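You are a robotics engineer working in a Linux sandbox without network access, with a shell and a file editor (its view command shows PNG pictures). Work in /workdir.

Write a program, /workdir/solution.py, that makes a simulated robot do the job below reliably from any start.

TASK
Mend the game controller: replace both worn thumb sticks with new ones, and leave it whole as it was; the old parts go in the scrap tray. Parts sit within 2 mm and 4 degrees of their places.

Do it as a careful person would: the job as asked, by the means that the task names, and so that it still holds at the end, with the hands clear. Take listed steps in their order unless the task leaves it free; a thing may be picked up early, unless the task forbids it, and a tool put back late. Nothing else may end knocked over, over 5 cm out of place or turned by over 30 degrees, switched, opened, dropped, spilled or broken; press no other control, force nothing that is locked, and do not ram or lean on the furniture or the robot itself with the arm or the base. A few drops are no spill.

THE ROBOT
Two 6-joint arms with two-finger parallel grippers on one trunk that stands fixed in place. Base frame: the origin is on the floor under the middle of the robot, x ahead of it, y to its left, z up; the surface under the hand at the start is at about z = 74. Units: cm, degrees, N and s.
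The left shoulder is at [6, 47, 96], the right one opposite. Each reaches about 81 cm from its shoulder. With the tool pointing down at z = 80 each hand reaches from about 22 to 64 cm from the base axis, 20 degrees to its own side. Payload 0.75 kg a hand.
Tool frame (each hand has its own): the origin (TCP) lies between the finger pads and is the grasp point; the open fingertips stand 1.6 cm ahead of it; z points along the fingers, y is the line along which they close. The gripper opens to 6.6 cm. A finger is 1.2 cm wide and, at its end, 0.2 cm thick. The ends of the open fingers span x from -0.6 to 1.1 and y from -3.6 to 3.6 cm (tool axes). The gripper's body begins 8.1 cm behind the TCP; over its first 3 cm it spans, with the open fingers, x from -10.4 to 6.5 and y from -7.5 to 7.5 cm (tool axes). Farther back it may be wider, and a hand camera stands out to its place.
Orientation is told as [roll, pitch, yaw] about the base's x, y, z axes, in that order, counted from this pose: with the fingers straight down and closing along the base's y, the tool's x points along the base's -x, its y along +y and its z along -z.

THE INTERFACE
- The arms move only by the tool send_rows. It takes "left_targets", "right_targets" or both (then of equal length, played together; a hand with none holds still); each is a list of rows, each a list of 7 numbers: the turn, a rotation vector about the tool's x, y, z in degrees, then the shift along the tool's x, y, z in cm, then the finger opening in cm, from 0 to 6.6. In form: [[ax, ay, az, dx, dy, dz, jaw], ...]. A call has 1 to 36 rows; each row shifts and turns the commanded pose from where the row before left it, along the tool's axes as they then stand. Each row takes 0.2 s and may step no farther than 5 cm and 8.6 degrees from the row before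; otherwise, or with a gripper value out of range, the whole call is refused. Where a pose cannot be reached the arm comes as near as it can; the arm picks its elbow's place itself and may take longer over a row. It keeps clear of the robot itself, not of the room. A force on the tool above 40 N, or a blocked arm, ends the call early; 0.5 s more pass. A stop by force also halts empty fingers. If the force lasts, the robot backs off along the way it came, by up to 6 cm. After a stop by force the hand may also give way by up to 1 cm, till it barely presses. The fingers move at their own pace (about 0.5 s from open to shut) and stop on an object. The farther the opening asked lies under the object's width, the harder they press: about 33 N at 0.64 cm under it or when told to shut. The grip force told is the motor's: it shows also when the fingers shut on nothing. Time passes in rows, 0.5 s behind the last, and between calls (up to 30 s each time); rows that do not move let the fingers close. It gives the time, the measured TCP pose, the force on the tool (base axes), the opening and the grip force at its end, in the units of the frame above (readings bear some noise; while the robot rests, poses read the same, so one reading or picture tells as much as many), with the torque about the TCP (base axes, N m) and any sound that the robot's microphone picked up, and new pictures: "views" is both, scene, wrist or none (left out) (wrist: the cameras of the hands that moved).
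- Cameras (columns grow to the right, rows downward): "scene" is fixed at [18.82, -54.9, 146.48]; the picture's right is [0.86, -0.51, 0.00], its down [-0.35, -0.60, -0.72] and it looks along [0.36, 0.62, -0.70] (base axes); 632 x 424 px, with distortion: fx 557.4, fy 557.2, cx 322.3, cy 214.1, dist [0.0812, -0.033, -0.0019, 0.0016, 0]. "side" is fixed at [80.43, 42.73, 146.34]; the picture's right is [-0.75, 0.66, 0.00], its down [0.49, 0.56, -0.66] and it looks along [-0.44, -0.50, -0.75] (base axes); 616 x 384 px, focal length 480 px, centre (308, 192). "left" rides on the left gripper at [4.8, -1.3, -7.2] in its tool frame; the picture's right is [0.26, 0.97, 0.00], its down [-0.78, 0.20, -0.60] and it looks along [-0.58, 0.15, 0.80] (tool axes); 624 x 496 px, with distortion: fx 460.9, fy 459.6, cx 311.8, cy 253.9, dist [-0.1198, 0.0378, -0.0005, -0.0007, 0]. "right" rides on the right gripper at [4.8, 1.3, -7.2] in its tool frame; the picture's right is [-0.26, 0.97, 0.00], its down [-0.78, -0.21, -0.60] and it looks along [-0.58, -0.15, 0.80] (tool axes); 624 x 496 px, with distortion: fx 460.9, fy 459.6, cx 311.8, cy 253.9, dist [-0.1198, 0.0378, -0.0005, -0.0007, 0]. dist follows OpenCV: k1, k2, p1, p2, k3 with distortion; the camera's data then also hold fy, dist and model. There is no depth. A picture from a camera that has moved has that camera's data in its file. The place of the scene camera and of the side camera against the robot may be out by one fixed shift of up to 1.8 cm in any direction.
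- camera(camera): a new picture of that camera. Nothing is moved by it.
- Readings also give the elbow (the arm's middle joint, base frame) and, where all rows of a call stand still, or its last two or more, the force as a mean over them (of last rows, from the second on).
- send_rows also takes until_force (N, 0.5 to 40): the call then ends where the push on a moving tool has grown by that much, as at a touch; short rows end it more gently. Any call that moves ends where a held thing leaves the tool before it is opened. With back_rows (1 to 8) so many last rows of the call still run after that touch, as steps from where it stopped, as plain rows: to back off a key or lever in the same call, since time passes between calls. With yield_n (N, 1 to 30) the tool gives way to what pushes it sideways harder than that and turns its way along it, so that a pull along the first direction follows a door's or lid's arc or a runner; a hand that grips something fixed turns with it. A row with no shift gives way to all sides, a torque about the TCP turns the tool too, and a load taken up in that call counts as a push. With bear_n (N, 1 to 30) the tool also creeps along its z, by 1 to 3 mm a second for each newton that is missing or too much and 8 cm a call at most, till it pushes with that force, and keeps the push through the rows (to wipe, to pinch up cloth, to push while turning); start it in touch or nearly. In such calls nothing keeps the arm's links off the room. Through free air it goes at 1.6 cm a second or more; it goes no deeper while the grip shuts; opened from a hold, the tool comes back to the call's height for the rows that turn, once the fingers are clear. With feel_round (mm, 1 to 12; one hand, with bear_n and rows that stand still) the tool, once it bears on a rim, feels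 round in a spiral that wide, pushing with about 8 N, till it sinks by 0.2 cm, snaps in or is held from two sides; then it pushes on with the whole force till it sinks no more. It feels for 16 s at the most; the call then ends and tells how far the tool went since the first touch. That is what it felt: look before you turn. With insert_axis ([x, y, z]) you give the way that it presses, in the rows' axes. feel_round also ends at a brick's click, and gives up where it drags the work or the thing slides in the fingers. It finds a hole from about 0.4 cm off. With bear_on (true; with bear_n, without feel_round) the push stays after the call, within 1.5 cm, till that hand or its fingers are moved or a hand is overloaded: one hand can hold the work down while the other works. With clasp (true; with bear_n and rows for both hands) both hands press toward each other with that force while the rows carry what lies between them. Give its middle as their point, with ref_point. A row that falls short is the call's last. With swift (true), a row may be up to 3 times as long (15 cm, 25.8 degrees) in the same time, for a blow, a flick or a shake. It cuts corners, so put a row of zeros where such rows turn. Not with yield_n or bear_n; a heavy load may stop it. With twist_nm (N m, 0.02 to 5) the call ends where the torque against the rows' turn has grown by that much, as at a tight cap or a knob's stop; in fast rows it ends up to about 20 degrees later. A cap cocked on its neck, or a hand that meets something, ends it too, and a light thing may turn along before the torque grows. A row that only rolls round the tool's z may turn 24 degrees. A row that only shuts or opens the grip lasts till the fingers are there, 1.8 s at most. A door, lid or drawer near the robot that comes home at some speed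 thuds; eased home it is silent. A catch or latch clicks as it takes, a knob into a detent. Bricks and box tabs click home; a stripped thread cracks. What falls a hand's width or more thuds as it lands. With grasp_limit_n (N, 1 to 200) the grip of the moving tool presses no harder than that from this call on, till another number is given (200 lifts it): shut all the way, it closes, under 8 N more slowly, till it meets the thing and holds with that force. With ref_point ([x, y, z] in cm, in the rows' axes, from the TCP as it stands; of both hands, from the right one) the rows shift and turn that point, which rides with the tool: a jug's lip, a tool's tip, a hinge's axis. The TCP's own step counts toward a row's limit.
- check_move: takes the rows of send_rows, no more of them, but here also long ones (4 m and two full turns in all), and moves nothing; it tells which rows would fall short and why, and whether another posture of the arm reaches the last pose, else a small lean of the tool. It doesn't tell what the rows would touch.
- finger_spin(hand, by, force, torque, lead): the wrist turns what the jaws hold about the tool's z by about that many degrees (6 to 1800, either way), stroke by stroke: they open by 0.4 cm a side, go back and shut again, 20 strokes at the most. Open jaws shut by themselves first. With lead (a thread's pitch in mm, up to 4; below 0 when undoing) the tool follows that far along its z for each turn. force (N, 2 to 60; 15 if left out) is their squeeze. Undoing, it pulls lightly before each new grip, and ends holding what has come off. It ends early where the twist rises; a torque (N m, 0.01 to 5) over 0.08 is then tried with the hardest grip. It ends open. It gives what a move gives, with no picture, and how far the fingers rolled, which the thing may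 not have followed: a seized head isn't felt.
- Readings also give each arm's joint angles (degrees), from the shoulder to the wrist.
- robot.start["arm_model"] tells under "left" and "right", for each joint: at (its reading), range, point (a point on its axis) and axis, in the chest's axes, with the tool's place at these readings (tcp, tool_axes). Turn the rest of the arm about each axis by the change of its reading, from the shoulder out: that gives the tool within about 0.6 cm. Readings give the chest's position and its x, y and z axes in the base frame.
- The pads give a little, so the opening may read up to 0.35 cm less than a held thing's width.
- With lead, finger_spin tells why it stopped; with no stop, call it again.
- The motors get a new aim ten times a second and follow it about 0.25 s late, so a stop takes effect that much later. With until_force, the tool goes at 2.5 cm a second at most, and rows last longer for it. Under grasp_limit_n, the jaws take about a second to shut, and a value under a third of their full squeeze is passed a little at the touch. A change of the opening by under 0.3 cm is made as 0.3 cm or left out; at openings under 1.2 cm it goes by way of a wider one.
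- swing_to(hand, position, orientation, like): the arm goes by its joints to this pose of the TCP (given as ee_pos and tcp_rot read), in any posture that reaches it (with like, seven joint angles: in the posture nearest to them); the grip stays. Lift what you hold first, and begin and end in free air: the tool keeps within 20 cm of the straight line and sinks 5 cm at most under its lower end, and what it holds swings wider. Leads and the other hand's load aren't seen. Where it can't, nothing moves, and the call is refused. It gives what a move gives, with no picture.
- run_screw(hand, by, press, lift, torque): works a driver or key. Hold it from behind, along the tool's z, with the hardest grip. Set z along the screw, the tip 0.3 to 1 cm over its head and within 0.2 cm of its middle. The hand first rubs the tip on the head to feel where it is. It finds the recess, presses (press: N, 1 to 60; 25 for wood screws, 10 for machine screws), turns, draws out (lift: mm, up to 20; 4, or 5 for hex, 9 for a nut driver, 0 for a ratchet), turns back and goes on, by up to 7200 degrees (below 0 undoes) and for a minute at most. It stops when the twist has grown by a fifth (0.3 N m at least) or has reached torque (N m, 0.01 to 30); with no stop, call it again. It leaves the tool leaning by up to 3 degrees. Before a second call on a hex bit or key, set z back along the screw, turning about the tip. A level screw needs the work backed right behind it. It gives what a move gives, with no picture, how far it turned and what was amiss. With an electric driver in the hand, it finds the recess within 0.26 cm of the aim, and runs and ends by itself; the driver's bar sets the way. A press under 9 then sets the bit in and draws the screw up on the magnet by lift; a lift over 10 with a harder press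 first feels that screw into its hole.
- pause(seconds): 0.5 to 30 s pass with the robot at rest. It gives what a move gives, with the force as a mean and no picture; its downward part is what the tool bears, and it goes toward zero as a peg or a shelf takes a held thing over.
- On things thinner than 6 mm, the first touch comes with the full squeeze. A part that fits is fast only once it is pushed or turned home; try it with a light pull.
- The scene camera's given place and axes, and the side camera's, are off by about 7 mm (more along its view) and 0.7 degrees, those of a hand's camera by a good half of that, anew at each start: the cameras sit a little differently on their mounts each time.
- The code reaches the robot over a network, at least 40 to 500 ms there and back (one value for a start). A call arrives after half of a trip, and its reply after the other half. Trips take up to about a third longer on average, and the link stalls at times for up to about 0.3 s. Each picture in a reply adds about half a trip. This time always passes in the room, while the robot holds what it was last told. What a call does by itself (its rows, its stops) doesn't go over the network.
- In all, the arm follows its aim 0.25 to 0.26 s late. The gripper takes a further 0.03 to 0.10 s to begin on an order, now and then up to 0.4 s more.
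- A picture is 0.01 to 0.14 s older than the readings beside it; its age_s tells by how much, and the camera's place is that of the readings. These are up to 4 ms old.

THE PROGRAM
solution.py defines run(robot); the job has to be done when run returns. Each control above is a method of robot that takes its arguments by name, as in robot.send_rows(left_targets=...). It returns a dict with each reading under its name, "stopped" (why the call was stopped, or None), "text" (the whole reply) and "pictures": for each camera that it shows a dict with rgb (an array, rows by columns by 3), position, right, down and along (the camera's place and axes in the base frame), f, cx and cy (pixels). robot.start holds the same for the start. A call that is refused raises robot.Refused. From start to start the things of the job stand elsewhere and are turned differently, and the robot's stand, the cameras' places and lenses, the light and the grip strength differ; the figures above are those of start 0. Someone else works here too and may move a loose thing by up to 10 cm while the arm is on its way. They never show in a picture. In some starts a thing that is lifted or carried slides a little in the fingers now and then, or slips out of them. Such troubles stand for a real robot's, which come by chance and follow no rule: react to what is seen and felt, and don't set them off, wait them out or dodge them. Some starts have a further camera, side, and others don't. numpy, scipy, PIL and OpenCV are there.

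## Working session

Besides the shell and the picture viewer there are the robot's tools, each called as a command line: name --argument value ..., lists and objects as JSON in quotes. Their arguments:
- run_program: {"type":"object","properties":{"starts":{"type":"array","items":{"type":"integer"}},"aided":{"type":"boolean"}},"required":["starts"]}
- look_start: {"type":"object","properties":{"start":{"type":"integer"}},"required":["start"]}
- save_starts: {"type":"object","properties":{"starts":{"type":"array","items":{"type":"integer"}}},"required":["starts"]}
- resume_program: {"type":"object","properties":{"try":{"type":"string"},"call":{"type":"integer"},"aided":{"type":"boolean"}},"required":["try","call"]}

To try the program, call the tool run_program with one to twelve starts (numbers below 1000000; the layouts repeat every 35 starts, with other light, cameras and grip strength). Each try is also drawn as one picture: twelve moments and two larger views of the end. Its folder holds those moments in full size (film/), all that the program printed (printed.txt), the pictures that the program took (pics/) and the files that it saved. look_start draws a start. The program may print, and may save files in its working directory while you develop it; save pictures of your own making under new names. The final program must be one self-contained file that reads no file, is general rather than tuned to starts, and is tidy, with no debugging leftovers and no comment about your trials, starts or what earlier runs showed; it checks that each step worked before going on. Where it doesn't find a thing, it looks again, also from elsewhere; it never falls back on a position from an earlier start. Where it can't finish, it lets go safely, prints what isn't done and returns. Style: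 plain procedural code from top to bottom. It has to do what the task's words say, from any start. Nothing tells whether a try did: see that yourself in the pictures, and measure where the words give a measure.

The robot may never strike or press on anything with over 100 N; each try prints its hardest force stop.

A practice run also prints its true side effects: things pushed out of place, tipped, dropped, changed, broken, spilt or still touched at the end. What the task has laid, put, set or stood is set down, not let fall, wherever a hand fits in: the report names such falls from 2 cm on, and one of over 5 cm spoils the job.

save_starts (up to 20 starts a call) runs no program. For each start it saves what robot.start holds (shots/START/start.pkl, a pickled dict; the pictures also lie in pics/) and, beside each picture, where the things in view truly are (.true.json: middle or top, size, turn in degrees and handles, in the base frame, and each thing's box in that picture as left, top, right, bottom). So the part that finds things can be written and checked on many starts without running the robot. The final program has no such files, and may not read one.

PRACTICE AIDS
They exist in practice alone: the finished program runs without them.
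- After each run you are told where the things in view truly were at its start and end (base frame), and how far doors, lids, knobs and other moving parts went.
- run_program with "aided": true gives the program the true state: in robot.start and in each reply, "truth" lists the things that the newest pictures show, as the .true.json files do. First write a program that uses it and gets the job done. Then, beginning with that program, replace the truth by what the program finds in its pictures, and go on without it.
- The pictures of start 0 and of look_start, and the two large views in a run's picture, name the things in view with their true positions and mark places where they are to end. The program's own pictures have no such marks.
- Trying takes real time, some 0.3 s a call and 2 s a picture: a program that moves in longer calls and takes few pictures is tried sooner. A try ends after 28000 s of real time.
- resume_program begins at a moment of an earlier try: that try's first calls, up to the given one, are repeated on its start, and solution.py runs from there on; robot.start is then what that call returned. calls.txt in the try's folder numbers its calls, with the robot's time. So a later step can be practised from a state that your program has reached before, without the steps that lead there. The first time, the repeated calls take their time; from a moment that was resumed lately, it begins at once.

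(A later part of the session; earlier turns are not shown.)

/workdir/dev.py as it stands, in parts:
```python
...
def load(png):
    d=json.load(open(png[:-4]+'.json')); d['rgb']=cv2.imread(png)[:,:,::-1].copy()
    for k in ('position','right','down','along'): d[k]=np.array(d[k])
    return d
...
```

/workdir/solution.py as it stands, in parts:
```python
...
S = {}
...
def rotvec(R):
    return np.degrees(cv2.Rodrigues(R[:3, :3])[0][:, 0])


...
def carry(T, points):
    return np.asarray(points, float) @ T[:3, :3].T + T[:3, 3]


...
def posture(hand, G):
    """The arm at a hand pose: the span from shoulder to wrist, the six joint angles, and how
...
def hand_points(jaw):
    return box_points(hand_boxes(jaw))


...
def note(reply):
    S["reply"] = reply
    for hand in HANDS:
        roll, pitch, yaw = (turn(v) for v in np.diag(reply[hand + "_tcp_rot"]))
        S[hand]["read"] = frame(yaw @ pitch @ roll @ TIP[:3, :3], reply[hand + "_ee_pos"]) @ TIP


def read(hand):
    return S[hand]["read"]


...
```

```bash
cd /workdir && sed -n '/===== 10/,$p' runs/032_start154/log.txt | grep -v "      miss" | grep -v "TRUTH [c]\|TRUTH game" | cut -c1-175 | tail -n +22 | head -60; grep LYING runs/032_start154/log.txt
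```

```text
  t=569.8 l (38.06 -0.26 74.46 | -16.7 10.0 yaw 59.6) F [-1.9, 3.7, 2.1] jaw 1.63 lag [-0.51  0.12 -0.19]
  t=571.1 l (38.13 -0.37 74.38 | -16.9 9.8 yaw 59.5) F [-0.1, 1.0, 3.6] jaw 1.63 lag [-0.57  0.23 -0.61]
  t=572.3 l (38.11 -0.38 74.38 | -17.0 9.8 yaw 59.5) F [-0.4, 0.5, 3.5] jaw 1.63 lag [-0.56  0.23 -0.19]
  t=573.8 l (38.09 -0.27 74.19 | -16.8 9.7 yaw 59.5) F [3.4, -4.0, 0.3] jaw 3.25 lag [-0.53  0.13  0.  ]
  t=575.9 l (37.98 -0.06 78.50 | -16.4 9.6 yaw 59.4) F [-0.1, 1.6, -3.7] jaw 3.25 lag [ 0.07 -0.56  1.67]
  see#136 l worn 120/153 (37.79 -0.35 73.48 | -0.6 -0.3 yaw -2.5) hand in it (0.20 0.24 5.02 | -16.2 9.2 yaw 62.0)
SCRAP worn 1 right (0.00 0.00 0.95 | -0.0 -20.0 yaw 180.0) (55.20 -9.73 74.40 | -0.0 0.0 yaw 2.7) 0.308412032005952
  t=580.8 l (33.29 35.29 98.87 | -21.0 3.3 yaw 79.8) F [5.5, -1.1, 1.3] jaw 6.6 lag [ 0.19 -0.16  0.7 ]
  t=588.8 r (36.96 -8.04 85.14 | -16.1 -7.6 yaw 118.9) F [-4.3, -7.7, 0.5] jaw 4.17 lag [ 0.79  7.75 -6.13]
  t=592.0 r (37.87 -0.02 79.99 | -0.8 -21.2 yaw 177.5) F [1.0, 0.1, 1.6] jaw 4.17 lag [-0.12 -0.26 -0.98]
  see#137 r worn 117/154 (38.16 -0.80 74.22 | -0.4 -0.2 yaw 3.7) hand in it (-0.22 0.75 5.78 | -1.8 -20.9 yaw 173.7)
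  t=594.8 r (38.15 -0.46 77.65 | 1.4 -20.5 yaw -176.5) F [1.0, -0.8, 1.9] jaw 4.17 lag [-0.09 -0.47 -0.99]
  see#138 r worn 120/150 (38.21 -0.82 74.18 | 0.2 -0.0 yaw 3.8) hand in it (-0.04 0.37 3.47 | -0.1 -20.5 yaw 179.7)
  t=597.5 r (38.08 -0.69 75.30 | 1.7 -20.1 yaw -175.9) F [-3.9, -7.3, 2.7] jaw 4.17 lag [ 0.18 -0.14 -0.74]
  t=600.2 r (38.22 -0.73 75.21 | 1.6 -20.1 yaw -176.2) F [-3.5, -7.4, 2.6] jaw 4.17 lag [ 0.11 -0.16 -0.74]
  t=601.6 r (38.33 -0.51 75.26 | 2.1 -20.5 yaw -176.3) F [0.4, -0.3, 1.8] jaw 1.67 lag [-0.   -0.38 -0.79]
   GRASPED worn 1 1.67 (0.14 0.30 1.08 | 0.6 -20.6 yaw 179.9)
  see#139 r worn 39/65 (38.35 -0.47 74.25 | 0.2 -0.1 yaw 4.0) hand in it (-0.02 -0.04 1.01 | 0.5 -20.5 yaw 179.8)
  t=603.8 r (38.35 -0.51 78.78 | 2.0 -20.6 yaw -176.6) F [0.5, 0.3, -4.4] jaw 1.67 lag [0.16 0.45 0.96]
  t=606.6 r (54.78 -9.25 78.87 | 1.8 -20.0 yaw -177.2) F [-7.4, -7.1, 1.4] jaw 1.67 lag [ 0.47 -0.53 -0.34]
  see#140 r tray 0/25 0/25 0/25 (57.50 -11.83 74.00 | 0.0 -0.0 yaw 92.7) hand in it (2.70 2.60 4.87 | -20.1 -0.9 yaw 90.1)
  see#141 r tray 0/25 0/25 0/25 (57.50 -11.83 74.00 | 0.0 -0.0 yaw 92.7) hand in it (2.70 2.60 4.87 | -20.1 -0.9 yaw 90.1)
  see#142 r tray 0/23 0/23 0/23 (57.50 -11.83 74.70 | 0.0 -0.0 yaw 92.7) hand in it (2.70 2.60 4.17 | -20.1 -0.9 yaw 90.1)
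  see#143 r tray 24/26 (57.51 -12.08 73.29 | -0.0 0.2 yaw 91.2) hand in it (2.89 2.69 5.58 | -20.2 -1.4 yaw 91.5)
TROUBLE the tray is not where it was
   TRUTH new thumb stick [50.8, 15.6, 76.6] 93.0 0 [75.3, 77.8]
   TRUTH new thumb stick [51.0, 11.0, 76.6] -88.0 0 [75.3, 77.8]
   TRUTH worn thumb stick [40.0, 21.8, 75.3] -116.0 0 [74.0, 76.5]
   TRUTH worn thumb stick [54.6, -8.8, 79.0] 1.0 1 [77.7, 80.3]
   TRUTH scrap None -90.0 None None
   TRUTH scrap tray [58.8, -12.0, 75.4] -90.0 0 [74.0, 76.8]
   TRUTH phone frame [42.6, 51.0, 75.4] -90.0 0 [75.1, 75.7]
   TRUTH flat battery [51.8, 51.0, 75.4] -90.0 0 [75.1, 75.6]
   TRUTH large parts rest [51.8, 51.0, 74.9] -90.0 0 [74.0, 75.8]
   TRUTH phone back shell [61.0, 51.0, 75.5] -90.0 0 [75.1, 75.9]
  t=608.6 r (54.78 -9.21 78.53 | 1.8 -19.9 yaw -177.1) F [-6.7, -5.0, 2.4] jaw 1.67 lag [ 0.47 -0.58 -0.5 ]
  t=609.9 r (54.80 -9.17 78.09 | 1.9 -19.9 yaw -177.0) F [-4.5, -4.5, 2.6] jaw 1.67 lag [ 0.45 -0.62 -0.56]
  t=611.2 r (54.82 -9.15 77.54 | 1.9 -19.9 yaw -176.8) F [-4.2, -4.0, 2.0] jaw 1.67 lag [ 0.43 -0.64 -0.51]
  t=612.5 r (54.85 -9.13 77.07 | 1.9 -19.9 yaw -176.8) F [-4.3, -3.4, 2.0] jaw 1.67 lag [ 0.4  -0.66 -0.54]
  t=613.7 r (54.82 -9.16 76.56 | 1.9 -19.9 yaw -176.8) F [-4.2, -5.1, 2.4] jaw 1.67 lag [ 0.43 -0.63 -0.53]
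  t=615.0 r (54.83 -9.16 76.12 | 1.9 -19.9 yaw -176.8) F [-4.6, -3.9, 2.4] jaw 1.67 lag [ 0.42 -0.63 -0.59]
  t=616.2 r (54.91 -9.11 75.60 | 2.0 -20.1 yaw -177.2) F [-2.2, -1.8, 2.0] jaw 1.67 lag [ 0.33 -0.68 -0.57]
  t=617.5 r (55.02 -9.09 75.58 | 2.1 -20.4 yaw -177.2) F [-6.8, -6.3, 5.9] jaw 1.67 lag [ 0.23 -0.7  -1.05]
  t=618.8 r (55.02 -9.10 75.58 | 2.0 -20.4 yaw -177.2) F [-4.6, -3.9, 2.9] jaw 1.67 lag [ 0.23 -0.69 -0.57]
  t=620.7 r (54.96 -9.14 75.54 | 2.1 -20.3 yaw -177.1) F [-1.2, 0.2, -0.7] jaw 3.16 lag [ 0.29 -0.65 -0.53]
  t=622.9 r (54.74 -9.13 79.54 | 2.1 -19.7 yaw -177.4) F [0.0, 0.8, -4.0] jaw 3.16 lag [ 0.74 -0.07  1.41]
  t=630.8 r (42.18 -23.90 98.32 | 4.1 -0.0 yaw 26.0) F [6.1, 4.3, 1.1] jaw 6.56 lag [10.32  2.67  3.26]
  t=637.1 r (52.10 -21.03 101.80 | 34.6 1.7 yaw -78.7) F [-3.7, -0.6, -0.7] jaw 6.56 lag [ 0.4  -0.2  -0.21]
  see#144 r tray 165/168 (57.91 -10.59 73.41 | 2.0 -1.5 yaw 92.4) hand in it (-9.21 5.48 28.87 | 1.6 -32.7 yaw -171.6)
SCRAP worn 1 right (0.00 0.00 0.95 | -0.0 -20.0 yaw 180.0) (55.22 -9.03 74.40 | -0.0 0.0 yaw 2.4) 0.308412032005953
  t=645.9 r (36.05 -17.76 98.36 | 1.3 2.2 yaw 74.1) F [-1.8, -2.0, 0.1] jaw 4.17 lag [  2.38  17.01 -18.39]
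  t=652.0 r (38.42 -0.55 80.93 | 2.3 -20.8 yaw -176.0) F [-1.1, -2.5, 2.8] jaw 4.17 lag [ 0.01 -0.2  -0.96]
  see#145 r worn 0/137 (37.27 -1.68 74.18 | 0.2 -0.0 yaw 7.8) hand in it (1.30 0.99 6.75 | -0.7 -20.9 yaw 176.2)
  see#146 r worn 0/137 (37.27 -1.68 74.18 | 0.2 -0.0 yaw 7.8) hand in it (1.30 0.99 6.75 | -0.7 -20.9 yaw 176.2)
  see#147 r worn 0/136 (37.27 -1.68 74.88 | 0.2 -0.0 yaw 7.8) hand in it (1.30 0.98 6.05 | -0.7 -20.9 yaw 176.2)
  see#148 r worn 0/136 (37.07 -1.69 73.48 | 0.2 -0.0 yaw 7.8) hand in it (1.50 0.97 7.45 | -0.7 -20.9 yaw 176.2)
TROUBLE the worn 1 is not where it was
   TRUTH new thumb stick [50.8, 15.6, 76.6] 93.0 0 [75.3, 77.8]
   TRUTH new thumb stick [51.0, 11.0, 76.6] -88.0 0 [75.3, 77.8]
   TRUTH worn thumb stick [40.0, 21.8, 75.3] -116.0 0 [74.0, 76.5]
LYING tray (57.50 -11.83 74.00 | -0.0 0.0 yaw 92.7)
LYING controller (49.94 15.48 74.00 | -0.0 0.0 yaw -64.3)
LYING new 1 (60.00 31.91 74.00 | -0.0 0.0 yaw -179.3)
LYING new 2 (58.33 26.58 74.00 | -0.0 0.0 yaw 153.3)
```

```bash
cd /workdir && for d in runs/031_start107 runs/032_start117 runs/032_start154; do echo $d; grep "=====\|TRUTH stick ret\|PARK retainer\|TROUBLE" $d/log.txt | sed -n '/PARK/,/===== 9/p' | cut -c1-60 | uniq | tr '\n' ';'; echo; done;  grep "=====\|TRUTH new\|TROUBLE" runs/032_start114/log.txt | cut -c1-60 | uniq | tr '\n' ';'; echo; sed -n '/===== 1/,/===== 2/p' runs/032_start116/log.txt | grep -v "      miss" | grep -v "TRUTH [cspfl]\|TRUTH game\|TRUTH worn" | cut -c1-260 | head -64
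```

```text
runs/031_start107
PARK retainer (35.00 19.00 74.90 | -0.0 0.0 yaw -98.3) 0.740;===== 4 take the worn 1 off;===== 5 take the worn 2 off;===== 6 put the new 1 on;   TRUTH stick retainer [35.1, 18.7, 74.4] -102.0 0 [74.0, 7;===== 7 put the new 2 on;   TRUTH stick retainer [35.1, 18.7, 74.4] -102.0 0 [74.0, 7;===== 8 put the retainer on;TROUBLE the retainer is not where it was;   TRUTH stick retainer [30.0, 27.3, 74.4] -98.0 0 [74.0, 74;   TRUTH stick retainer [41.3, 1.2, 75.8] -100.0 1 [75.4, 76;   TRUTH stick retainer [41.3, 1.3, 75.7] -100.0 1 [75.3, 76;===== 9 put the plate on;
runs/032_start117
PARK retainer (32.00 32.50 74.12 | -0.0 0.0 yaw -93.1) 0.607;===== 4 take the worn 1 off;===== 5 take the worn 2 off;===== 6 put the new 1 on;===== 7 put the new 2 on;===== 8 put the retainer on;TROUBLE the retainer is not where it was;   TRUTH stick retainer [27.5, 39.7, 74.4] -91.0 0 [74.0, 74;   TRUTH stick retainer [42.8, 15.9, 75.8] -91.0 1 [75.3, 76;===== 9 put the plate on;
runs/032_start154
PARK retainer (65.00 31.00 73.45 | -0.0 0.0 yaw -78.3) 0.392;===== 4 take the worn 1 off;===== 5 take the worn 2 off;===== 6 put the new 1 on;   TRUTH stick retainer [65.7, 31.0, 74.4] -74.0 0 [74.0, 74;===== 7 put the new 2 on;   TRUTH stick retainer [65.7, 31.0, 74.4] -74.0 0 [74.0, 74;===== 8 put the retainer on;TROUBLE the retainer is not where it was;   TRUTH stick retainer [60.5, 35.6, 74.4] -67.0 0 [74.0, 74;   TRUTH stick retainer [51.0, 13.1, 75.8] -88.0 1 [75.3, 76;===== 9 put the plate on;
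===== 0 find the parts;===== 1 make room for the work;===== 2 take the plate off;===== 3 take the retainer off;===== 4 take the worn 1 off;===== 5 take the worn 2 off;===== 6 put the new 1 on;   TRUTH new thumb stick [45.8, 15.4, 75.3] -162.0 0 [74.0, ;   TRUTH new thumb stick [41.9, 3.0, 76.7] 77.0 3 [75.3, 78.;   TRUTH new thumb stick [45.8, 15.4, 75.3] -162.0 0 [74.0, ;   TRUTH new thumb stick [41.9, 3.1, 76.6] 78.0 1 [75.3, 77.;===== 7 put the new 2 on;TROUBLE the new 2 is not where it was;   TRUTH new thumb stick [45.8, 15.4, 75.3] -162.0 0 [74.0, ;   TRUTH new thumb stick [41.9, 3.0, 76.6] 77.0 1 [75.3, 77.;   TRUTH new thumb stick [42.9, 7.5, 76.7] -102.0 0 [75.4, 7;   TRUTH new thumb stick [41.9, 3.1, 76.6] 78.0 0 [75.3, 77.;   TRUTH new thumb stick [42.9, 7.5, 76.6] -103.0 0 [75.3, 7;   TRUTH new thumb stick [41.9, 3.1, 76.6] 78.0 0 [75.3, 77.;===== 8 put the retainer on;   TRUTH new thumb stick [43.0, 7.5, 76.6] -103.0 0 [75.3, 7;   TRUTH new thumb stick [41.9, 3.0, 76.6] 77.0 0 [75.3, 77.;   TRUTH new thumb stick [43.0, 7.5, 76.6] -103.0 0 [75.3, 7;   TRUTH new thumb stick [41.9, 3.0, 76.6] 77.0 0 [75.3, 77.;===== 9 put the plate on;   TRUTH new thumb stick [43.0, 7.4, 76.6] -103.0 0 [75.3, 7;   TRUTH new thumb stick [42.0, 2.9, 76.6] 77.0 0 [75.3, 77.;   TRUTH new thumb stick [43.0, 7.4, 76.6] -103.0 0 [75.3, 7;   TRUTH new thumb stick [42.0, 2.9, 76.6] 77.0 0 [75.3, 77.;===== 10 put the worn 1 in the tray;===== 11 put the worn 2 in the tray;===== 12 put the controller back;
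===== 1 make room for the work
WORK (37.59 -4.40 74.00 | -0.0 0.0 yaw -98.5) -> (39.50 -0.50 74.00 | -0.0 0.0 yaw -102.0) 0.7503499688815651
SHIFT new 1 left (0.00 0.00 1.10 | 17.5 30.3 yaw -30.0) (50.83 -4.24 74.00 | -0.0 0.0 yaw 145.4) -> (42.50 10.00 74.00 | -0.0 0.0 yaw 78.0) 0.35385598075309765
  t=46.6 l (50.83 -4.75 80.26 | -31.8 -15.5 yaw 114.9) F [-4.3, 4.5, 2.4] jaw 4.2 lag [-0.17  0.18 -0.44]
  see#19 l new 0/102 (53.06 -3.83 74.00 | -0.0 0.0 yaw 141.4) hand in it (1.16 2.11 6.26 | 15.2 32.0 yaw -26.6)
  see#20 l new 0/16 (53.90 -2.95 74.00 | 0.0 0.0 yaw 141.4) hand in it (1.28 3.32 6.26 | 15.2 32.0 yaw -26.6)
  see#21 l new 0/26 (53.74 -2.84 74.70 | 0.0 -0.0 yaw 141.4) hand in it (1.08 3.31 5.56 | 15.2 32.0 yaw -26.6)
  see#22 l new 1/36 (54.34 -2.70 73.30 | -0.0 0.0 yaw 145.4) hand in it (1.72 3.69 6.96 | 17.4 30.8 yaw -30.6)
TROUBLE the new 1 is not where it was
   TRUTH new thumb stick [45.1, 15.2, 75.3] -111.0 0 [74.0, 76.5]
   TRUTH new thumb stick [53.4, -14.4, 75.3] -14.0 0 [74.0, 76.5]
  t=50.8 l (50.53 -4.51 79.73 | -31.0 -14.5 yaw 114.7) F [-2.3, 3.6, -0.4] jaw 5.7 lag [ 0.13 -0.07  0.09]
  t=52.9 l (50.73 -4.59 83.94 | -30.6 -14.6 yaw 114.4) F [-0.3, 0.5, -3.8] jaw 5.7 lag [ 0.17 -0.38  2.08]
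  t=57.4 l (33.95 35.12 99.42 | -20.1 2.5 yaw 79.7) F [5.9, -1.4, 0.3] jaw 6.6 lag [-0.1   0.07  0.11]
  t=60.6 r (46.65 -13.21 101.64 | 33.9 2.9 yaw -78.6) F [-8.1, -4.7, -3.2] jaw 6.6 lag [0.21 0.17 0.1 ]
  see#23 r new 157/176 118/166 (53.31 -14.40 73.85 | 0.0 0.6 yaw 166.0) hand in it (7.04 0.51 27.72 | -32.3 -10.4 yaw 115.5)
  see#24 r new 35/172 31/171 (40.02 -2.55 74.13 | 0.0 0.1 yaw -17.5) hand in it (9.48 -8.20 27.52 | 31.5 12.8 yaw -61.1)
WORK (37.59 -4.40 74.00 | -0.0 0.0 yaw -98.5) -> (39.50 -0.50 74.00 | -0.0 0.0 yaw -102.0) 0.7503499688815651
SHIFT new 1 right (0.00 0.00 1.10 | -17.5 30.3 yaw 30.0) (53.31 -14.40 74.00 | -0.0 0.0 yaw 166.0) -> (27.50 7.00 74.00 | -0.0 0.0 yaw -132.0) -3.525809892629452
  t=94.7 r (40.42 -21.33 97.99 | 1.9 1.2 yaw 79.1) F [-6.3, -3.7, -2.7] jaw 4.2 lag [ 12.61   6.79 -18.46]
  t=101.3 r (53.13 -14.07 80.02 | 9.8 -33.6 yaw -163.4) F [0.4, 0.6, 2.8] jaw 4.2 lag [-0.1  -0.47 -0.48]
  see#25 r new 146/149 (53.34 -13.70 74.34 | 0.6 -0.4 yaw 167.3) hand in it (0.09 0.33 5.68 | -16.3 30.3 yaw 29.5)
  t=104.1 r (53.42 -13.97 77.73 | 10.5 -33.9 yaw -162.9) F [-3.6, -4.1, 3.3] jaw 4.2 lag [-0.01  0.5  -0.1 ]
  see#26 r new 147/149 (53.27 -13.67 74.27 | 0.9 -0.6 yaw 167.3) hand in it (-0.24 0.19 3.46 | -16.7 30.3 yaw 30.1)
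  t=106.7 r (53.30 -13.70 75.42 | 11.2 -34.1 yaw -162.8) F [-4.8, -4.5, 3.9] jaw 4.2 lag [-0.03  0.39 -0.12]
  t=108.2 r (53.34 -13.58 75.48 | 11.4 -34.0 yaw -162.8) F [-4.8, -5.6, 3.0] jaw 1.68 lag [-0.07  0.27 -0.18]
   GRASPED new 1 1.68 (-0.06 -0.13 1.21 | -17.7 30.2 yaw 30.1)
  see#27 r new 91/92 (53.21 -13.61 74.24 | 0.8 -0.5 yaw 167.0) hand in it (-0.13 -0.08 1.24 | -17.9 30.2 yaw 30.3)
  t=110.7 r (53.00 -13.77 79.95 | 11.1 -33.2 yaw -162.3) F [1.9, 1.4, -4.1] jaw 1.68 lag [0.4  0.45 1.3 ]
  t=114.1 r (46.92 -8.63 80.07 | -28.5 -17.3 yaw 121.6) F [-7.9, -11.9, 2.3] jaw 1.68 lag [-19.37  15.77   0.98] right hand out of reach, approached as far as the arm can: row 14 (row 14: joint 2 at its end (1 is at the shoulder); short by 0.6 cm and 6.
TROUBLE the right hand was stopped while it carried the new 1
   TRUTH new thumb stick [45.1, 15.2, 75.3] -111.0 0 [74.0, 76.5]
   TRUTH new thumb stick [46.7, -8.8, 79.6] -89.0 3 [78.2, 80.9]
  t=115.6 r (46.95 -8.55 79.78 | -28.2 -17.5 yaw 121.3) F [2.7, 4.5, 1.0] jaw 1.68 lag [-0.03 -0.08 -0.22]
  t=116.8 r (46.97 -8.52 79.42 | -28.0 -17.6 yaw 121.4) F [2.9, 3.5, 1.4] jaw 1.68 lag [-0.05 -0.11 -0.35]
  t=118.0 r (46.96 -8.50 79.12 | -28.0 -17.7 yaw 121.3) F [0.5, 0.7, 1.6] jaw 1.68 lag [-0.04 -0.12 -0.55]
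  t=119.2 r (46.89 -8.56 78.47 | -28.0 -17.6 yaw 121.3) F [2.6, 2.5, 2.8] jaw 1.68 lag [ 0.03 -0.06 -0.4 ]
  t=120.5 r (46.92 -8.54 78.15 | -27.9 -17.7 yaw 121.4) F [1.8, 3.0, 1.8] jaw 1.68 lag [ 0.   -0.08 -0.58]
  t=121.7 r (46.87 -8.57 77.75 | -27.8 -17.7 yaw 121.3) F [2.0, 2.3, 2.2] jaw 1.68 lag [ 0.05 -0.05 -0.68]
  t=122.5 r (46.86 -8.59 77.65 | -27.9 -17.7 yaw 121.4) F [-0.3, -0.6, 2.2] jaw 1.68 lag [ 0.06 -0.03 -1.08] right hand out of reach, approached as far as the arm can: row 1 (row 1: joint 2 at its end (1 is at the shoulder); short by 0.4 cm and 0.0 
  t=123.8 r (46.75 -8.72 77.59 | -28.3 -17.4 yaw 121.3) F [-4.0, -5.4, 2.1] jaw 1.68 lag [0.11 0.13 0.46]
  t=125.2 r (46.64 -8.84 76.92 | -28.3 -17.4 yaw 121.7) F [7.3, 10.0, -1.6] jaw 3.18 lag [0.22 0.25 1.13]
  t=127.2 r (46.60 -9.01 80.61 | -28.9 -17.6 yaw 121.5) F [0.1, 0.7, -3.5] jaw 3.18 lag [0.41 0.51 2.02]
WORK (37.59 -4.40 74.00 | -0.0 0.0 yaw -98.5) -> (39.50 -0.50 74.00 | -0.0 0.0 yaw -102.0) 0.7503499688815651
SHIFT new 1 right (0.00 0.00 0.95 | -10.0 17.3 yaw 30.0) (53.27 -13.67 74.27 | 0.9 -0.6 yaw 167.3) -> (33.50 13.00 74.27 | -0.0 0.0 yaw -132.0) -3.762313220490878
  t=151.8 r (53.15 -13.49 80.12 | 7.2 -19.9 yaw -162.7) F [-2.5, -1.7, 1.9] jaw 4.18 lag [ 0.38 -0.3   0.12]
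  see#28 r new 0/150 (54.79 -12.38 74.31 | 0.9 -0.6 yaw 171.3) hand in it (1.41 1.25 5.85 | -9.2 18.1 yaw 26.2)
  see#29 r new 1/154 (56.48 -13.06 74.32 | 0.9 -0.6 yaw 175.3) hand in it (3.24 0.61 5.85 | -7.9 18.7 yaw 22.2)
  see#30 r new 0/143 (56.37 -13.55 75.01 | 0.9 -0.6 yaw 179.3) hand in it (3.17 -0.11 5.15 | -6.6 19.2 yaw 18.2)
  see#31 r new 45/129 (57.89 -13.05 72.99 | 0.8 -1.0 yaw 175.6) hand in it (4.58 0.69 7.22 | -7.8 18.4 yaw 21.8)
TROUBLE the new 1 is not where it was
   TRUTH new thumb stick [45.1, 15.2, 75.3] -111.0 0 [74.0, 76.5]
   TRUTH new thumb stick [45.9, -9.0, 75.3] -85.0 0 [74.0, 76.5]
  t=154.5 r (53.22 -13.60 80.10 | 7.0 -20.1 yaw -162.6) F [-1.2, -2.5, 1.5] jaw 5.68 lag [ 0.31 -0.19  0.15]
  t=156.6 r (53.16 -13.70 84.23 | 6.7 -20.1 yaw -162.3) F [0.9, 0.6, -3.8] jaw 5.68 lag [0.72 0.15 2.04]
  t=164.5 r (42.06 -24.36 98.00 | 2.7 -0.1 yaw 33.0) F [7.6, 5.1, 1.4] jaw 6.6 lag [10.17  3.7   4.45]
  t=170.9 r (51.68 -20.74 101.78 | 32.2 4.4 yaw -79.2) F [-9.6, -2.9, -4.1] jaw 6.6 lag [0.56 0.09 0.67]
  see#32 r new 170/171 158/179 (45.74 -9.08 73.59 | 0.1 0.1 yaw 95.4) hand in it (-12.11 -4.78 28.23 | 1.3 -32.4 yaw -174.7)
WORK (37.59 -4.40 74.00 | -0.0 0.0 yaw -98.5) -> (39.50 -0.50 74.00 | -0.0 0.0 yaw -102.0) 0.7503499688815651
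SHIFT new 1 right (0.00 0.00 1.10 | -0.0 -35.0 yaw 180.0) (45.74 -9.08 74.00 | -0.0 0.0 yaw 95.4) -> (48.50 5.50 74.00 | -0.0 0.0 yaw 78.0) 0.5328423893904737
  t=175.4 r (45.44 -8.94 79.74 | 34.6 3.9 yaw -84.2) F [2.4, 0.6, 3.1] jaw 4.18 lag [-0.06 -0.2  -0.09]
  see#33 r new 149/153 (45.54 -8.82 73.86 | -0.0 0.1 yaw 96.5) hand in it (-0.10 0.13 5.88 | -0.2 -34.9 yaw 179.4)
  t=178.1 r (46.01 -8.55 77.33 | 35.3 3.6 yaw -83.4) F [-3.3, -1.4, 1.3] jaw 4.18 lag [0.15 0.13 0.36]
  t=180.5 r (45.48 -8.88 77.20 | 35.1 4.3 yaw -83.6) F [-6.1, -4.4, 2.8] jaw 4.18 lag [0.46 0.32 0.41]
```

```bash
cd /workdir && f() { grep -v "      miss" | grep -v "TRUTH [cspfl]\|TRUTH game\|TRUTH new" | cut -c1-250; }; sed -n '/===== 10/,/===== 11/p' runs/032_start115/log.txt | f | grep -B2 -A1 "SCRAP\|reach"; sed -n '/===== 11/,/TROUBLE/p' runs/032_start115/log.txt | f; sed -n '/===== 5/,/TROUBLE/p' runs/032_start116/log.txt | f
```

```text
  t=484.5 r (34.92 3.16 74.98 | 9.9 -40.2 yaw -1.7) F [-0.7, -0.8, 1.5] jaw 5.48 lag [-0.07 -0.62 -0.77]
  t=487.1 r (33.03 2.86 81.55 | 10.4 -40.4 yaw -1.6) F [1.9, 6.2, -4.0] jaw 5.5 lag [-0.23  0.11  0.3 ]
SCRAP worn 1 right (0.00 0.00 0.95 | 10.0 17.3 yaw -30.0) (46.59 -9.83 74.40 | -0.0 0.0 yaw -137.8) 0.2879142812039426
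  t=491.7 l (33.89 34.70 99.52 | -20.6 2.9 yaw 80.0) F [6.1, -1.5, 0.4] jaw 6.6 lag [ 0.28  0.7  -0.34]
--
  t=512.2 r (29.68 13.26 77.83 | 13.2 -15.4 yaw -137.8) F [0.5, 2.1, 1.9] jaw 4.2 lag [-0.59 -0.15 -0.81]
  see#130 r worn 123/151 (29.40 13.16 74.65 | -0.6 -0.7 yaw -107.5) hand in it (-0.16 0.28 3.17 | 9.9 17.5 yaw -30.5)
  t=514.6 r (29.72 13.28 76.36 | 13.4 -15.5 yaw -137.5) F [0.9, 1.3, 2.2] jaw 4.2 lag [-0.85 -0.21 -1.53] right hand out of reach, approached as far as the arm can: row 8 (row 8: the arm would meet the robot's body; short by 0.3 cm and 0.0 degree
  t=516.0 r (29.55 13.09 75.95 | 13.0 -15.3 yaw -137.8) F [1.8, 5.6, -0.4] jaw 4.2 lag [-0.84 -0.08 -1.37] right hand out of reach, approached as far as the arm can: row 4 (row 4: the arm would meet the robot's body; short by 1.0 cm and 1.0 degree
  t=517.5 r (29.13 13.20 75.79 | 13.3 -15.2 yaw -137.4) F [1.5, 4.0, -0.6] jaw 4.2 lag [-0.51 -0.15 -1.39] right hand out of reach, approached as far as the arm can: row 4 (row 4: the arm would meet the robot's body; short by 0.8 cm and 1.0 degree
  t=518.9 r (29.04 13.42 75.86 | 13.8 -15.0 yaw -137.3) F [1.8, 6.9, 0.0] jaw 4.2 lag [-0.28 -0.39 -1.55] right hand out of reach, approached as far as the arm can: row 4 (row 4: the arm would meet the robot's body; short by 0.4 cm and 0.0 degree
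  t=520.2 r (29.10 13.42 75.88 | 13.8 -15.2 yaw -137.1) F [1.4, 6.4, 0.2] jaw 1.69 lag [-0.06 -0.   -0.02]
===== 11 put the worn 2 in the tray
SCRAP worn 2 right (0.00 0.00 1.10 | -30.3 17.5 yaw 60.0) (41.50 -9.09 74.61 | -0.0 0.0 yaw -136.2) 0.11006106772124169
  t=547.8 r (24.75 -10.06 97.96 | -4.0 0.1 yaw 29.7) F [-2.0, -4.8, -1.4] jaw 4.18 lag [ -0.3   24.26 -18.09]
  t=554.0 r (24.17 14.29 81.02 | 33.0 10.2 yaw -73.2) F [-3.7, -7.7, 2.8] jaw 4.18 lag [ 0.28 -0.1  -1.15]
  see#135 r worn 122/151 (23.86 14.31 74.58 | -0.6 0.2 yaw -139.1) hand in it (-0.16 0.26 6.43 | -32.0 14.4 yaw 66.0)
  t=556.6 r (24.04 14.23 77.84 | 33.6 6.6 yaw -79.3) F [-3.3, -7.8, 2.9] jaw 4.18 lag [-0.48  0.04 -1.1 ]
  see#136 r worn 120/148 (23.81 14.39 74.54 | -1.0 -0.3 yaw -139.1) hand in it (-0.04 0.33 3.30 | -30.7 17.5 yaw 59.8)
  t=559.2 r (23.97 14.34 75.93 | 33.4 6.1 yaw -79.2) F [-3.6, -7.8, 2.6] jaw 4.18 lag [-0.57  0.01 -1.42]
  t=561.6 r (24.11 14.27 75.95 | 33.1 6.2 yaw -79.3) F [-3.0, -8.8, 4.4] jaw 4.18 lag [-0.79  0.12 -1.59]
  t=564.0 r (24.14 14.25 76.22 | 33.1 6.0 yaw -79.6) F [-3.5, -7.1, 1.9] jaw 4.18 lag [-0.97  0.21 -2.01]
  t=566.4 r (24.03 14.21 76.23 | 33.1 6.3 yaw -79.4) F [-3.2, -6.3, 2.7] jaw 4.18 lag [-1.03  0.33 -2.27]
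TROUBLE the right hand does not get to its part
===== 5 take the worn 2 off
PARK worn 2 (26.00 10.00 73.81 | -0.0 0.0 yaw -101.7) 0.8472285617851067
  t=410.4 l (40.20 1.75 80.88 | -19.4 4.2 yaw 78.7) F [-6.8, 7.7, 2.1] jaw 3.24 lag [ 0.3  -0.14 -0.16]
  see#86 l board 140/158 (40.27 -0.73 73.88 | -0.5 0.4 yaw -101.9) hand in it (-2.34 -0.62 7.02 | 0.2 -19.3 yaw -179.4)
  t=413.1 l (40.23 1.60 78.25 | -19.6 4.8 yaw 77.8) F [0.6, -1.1, 2.4] jaw 3.24 lag [ 0.02  0.3  -0.76]
  see#87 l board 134/152 (40.27 -0.74 73.91 | -0.4 0.4 yaw -102.0) hand in it (-2.24 -0.55 4.36 | -0.3 -19.7 yaw 179.8)
  t=415.8 l (40.77 1.05 78.03 | -21.6 4.1 yaw 78.1) F [-0.4, 2.5, 18.6] jaw 3.3 lag [-0.43  0.86 -2.61]
TROUBLE the left hand does not get to its part
```

```bash
cd /workdir && python3 - <<'E'
import pickle,numpy as np
import solution as so
from solution import *
s,k=pickle.load(open('runs/032_start115/s13.pkl','rb'));S.update(s)
for l in s['log']:
    r=l['r']
    if 511<r['time_s']<520 or 553<r['time_s']<567:
        note(r);G=read('right');p=carry(G,hand_points(4.2));i=np.argmin(p[:,0]+99*(p[:,2]>90))
        print(r['time_s'],r['right_joint angles'],r['right_elbow'],'aim',posture('right',l['aim'])[1],round(posture('right',l['aim'])[0],1),'nearest',p[i],[x[60:] for x in r['text'].split('\n') if 'reach' in x])
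print(S['right']['tilt'],rotvec(S['right']['tilt']),S['right']['sag'],S['right']['play'])
E
sed -n '/===== 11/,$p' runs/032_start115/log.txt | sed -n '/TROUBLE/,/GRASPED/p' | grep -v "TRUTH\|miss" | cut -c1-170
```

```text
512.2 [71.5, 57.6, 0.0, 50.7, -10.9, 52.0, -145.0] [15.01, -19.99, 107.1] aim [  71.87  -20.93   40.29  -10.47   51.57 -144.91] 56.9 nearest [16.47  4.05 88.76] []
514.6 [71.6, 58.9, 0.0, 51.1, -11.4, 50.1, -144.7] [15.1, -19.69, 106.4] aim [  72.18  -19.04   40.97  -11.42   49.07 -144.1 ] 56.8 nearest [16.51  3.99 87.23] ["ow 8 (row 8: the arm would meet the robot's body; short by 0.3 cm and 0.0 degrees)"]
516.0 [71.6, 58.9, 0.0, 51.8, -11.3, 49.8, -144.4] [15.1, -19.69, 106.4] aim [  72.33  -18.98   41.34  -11.54   48.75 -143.89] 56.7 nearest [16.35  3.92 86.94] ["ow 4 (row 4: the arm would meet the robot's body; short by 1.0 cm and 1.0 degrees)"]
517.5 [72.0, 58.9, 0.0, 52.1, -11.4, 49.3, -144.3] [14.91, -19.61, 106.41] aim [  72.41  -18.76   41.26  -11.6    48.62 -143.94] 56.7 nearest [16.    3.91 86.75] ["ow 4 (row 4: the arm would meet the robot's body; short by 0.8 cm and 1.0 degrees)"]
518.9 [72.0, 58.9, 0.0, 52.1, -11.0, 48.9, -144.5] [14.91, -19.61, 106.41] aim [  72.3   -18.56   41.05  -11.62   48.65 -144.05] 56.8 nearest [15.96  3.99 86.78] ["ow 4 (row 4: the arm would meet the robot's body; short by 0.4 cm and 0.0 degrees)"]
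554.0 [65.5, 48.6, 0.0, 68.3, 39.2, 39.9, 113.0] [17.0, -22.92, 111.4] aim [ 65.1  -28.69  56.33  39.55  40.09 112.98] 53.4 nearest [18.58  6.91 88.95] []
556.6 [66.8, 50.3, 0.0, 71.6, 40.3, 32.3, 116.3] [16.61, -22.29, 110.58] aim [ 67.1  -27.13  59.78  40.34  32.51 116.24] 52.5 nearest [17.47  8.95 86.96] []
559.2 [67.1, 52.6, 0.0, 71.0, 41.0, 30.6, 115.1] [16.7, -21.71, 109.51] aim [ 67.47 -24.42  58.97  41.23  30.83 114.93] 52.8 nearest [17.31  9.11 85.01] []
561.6 [66.9, 52.6, 0.0, 70.8, 40.7, 31.1, 115.5] [16.79, -21.68, 109.51] aim [ 67.54 -24.21  58.87  41.36  30.77 114.82] 52.8 nearest [17.47  9.09 85.08] []
564.0 [66.9, 52.3, 0.0, 71.0, 40.3, 31.0, 116.1] [16.7, -21.81, 109.7] aim [ 67.7  -24.    58.81  41.58  30.59 114.64] 52.8 nearest [17.47  9.11 85.35] []
566.4 [67.0, 52.2, 0.0, 71.1, 40.4, 31.2, 116.0] [16.7, -21.81, 109.7] aim [ 67.85 -23.63  58.63  41.92  30.44 114.26] 52.8 nearest [17.41  9.05 85.38] []
[[ 1.    0.   -0.01]
 [-0.    1.    0.05]
 [ 0.01 -0.05  1.  ]] [-3.14 -0.75 -0.06] [ 0.39  0.63 -0.71 -0.78  0.17  0.81] [0.07 0.74 0.47 0.37 0.06 0.2 ]
TROUBLE the right hand does not get to its part
  t=567.9 r (24.09 14.30 76.30 | 33.2 6.0 yaw -79.4) F [-1.9, -3.5, 2.4] jaw 5.7 lag [-1.08  0.24 -2.34]
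  t=570.1 r (24.10 13.94 81.75 | 32.6 5.7 yaw -79.5) F [2.4, 5.7, -3.2] jaw 5.7 lag [-0.15  0.54 -0.61]
SCRAP worn 2 left (0.00 0.00 1.10 | -0.0 -35.0 yaw 180.0) (41.50 -9.09 74.61 | -0.0 0.0 yaw -91.2) -0.10493316019309429
  t=575.8 r (33.82 -35.56 98.76 | 21.6 3.8 yaw -80.6) F [-0.7, -0.1, -4.7] jaw 6.6 lag [0.39 0.27 0.55]
  t=579.4 l (23.86 14.41 80.77 | -23.7 26.0 yaw 40.7) F [-3.8, 3.5, 2.8] jaw 4.2 lag [ 0.52  0.05 -0.8 ]
  see#137 l worn 108/144 (24.68 13.95 75.58 | -1.2 -0.9 yaw -133.6) hand in it (0.26 -0.78 5.22 | -3.8 -34.9 yaw 174.8)
  t=582.0 l (24.61 13.69 78.89 | -26.3 23.1 yaw 45.6) F [0.2, -0.8, 2.5] jaw 4.2 lag [ 0.26  0.73 -0.98]
  see#138 l worn 120/154 (24.79 13.90 75.46 | -0.7 -0.8 yaw -133.4) hand in it (0.27 0.07 3.42 | 0.4 -35.0 yaw 179.4)
  t=584.6 l (24.56 13.79 76.43 | -25.8 23.6 yaw 45.8) F [-4.6, 3.0, 2.3] jaw 4.2 lag [ 0.81  0.42 -0.66]
  t=587.0 l (24.70 13.92 76.49 | -25.9 23.6 yaw 45.9) F [-3.6, 2.6, 2.2] jaw 4.2 lag [ 0.78  0.35 -0.65]
  t=588.3 l (24.83 13.77 76.57 | -26.3 23.5 yaw 46.1) F [-2.1, 1.8, 4.7] jaw 1.69 lag [ 0.65  0.5  -0.74]
   GRASPED worn 2 1.69 (0.06 0.14 1.11 | -0.0 -35.3 yaw 179.8)
```

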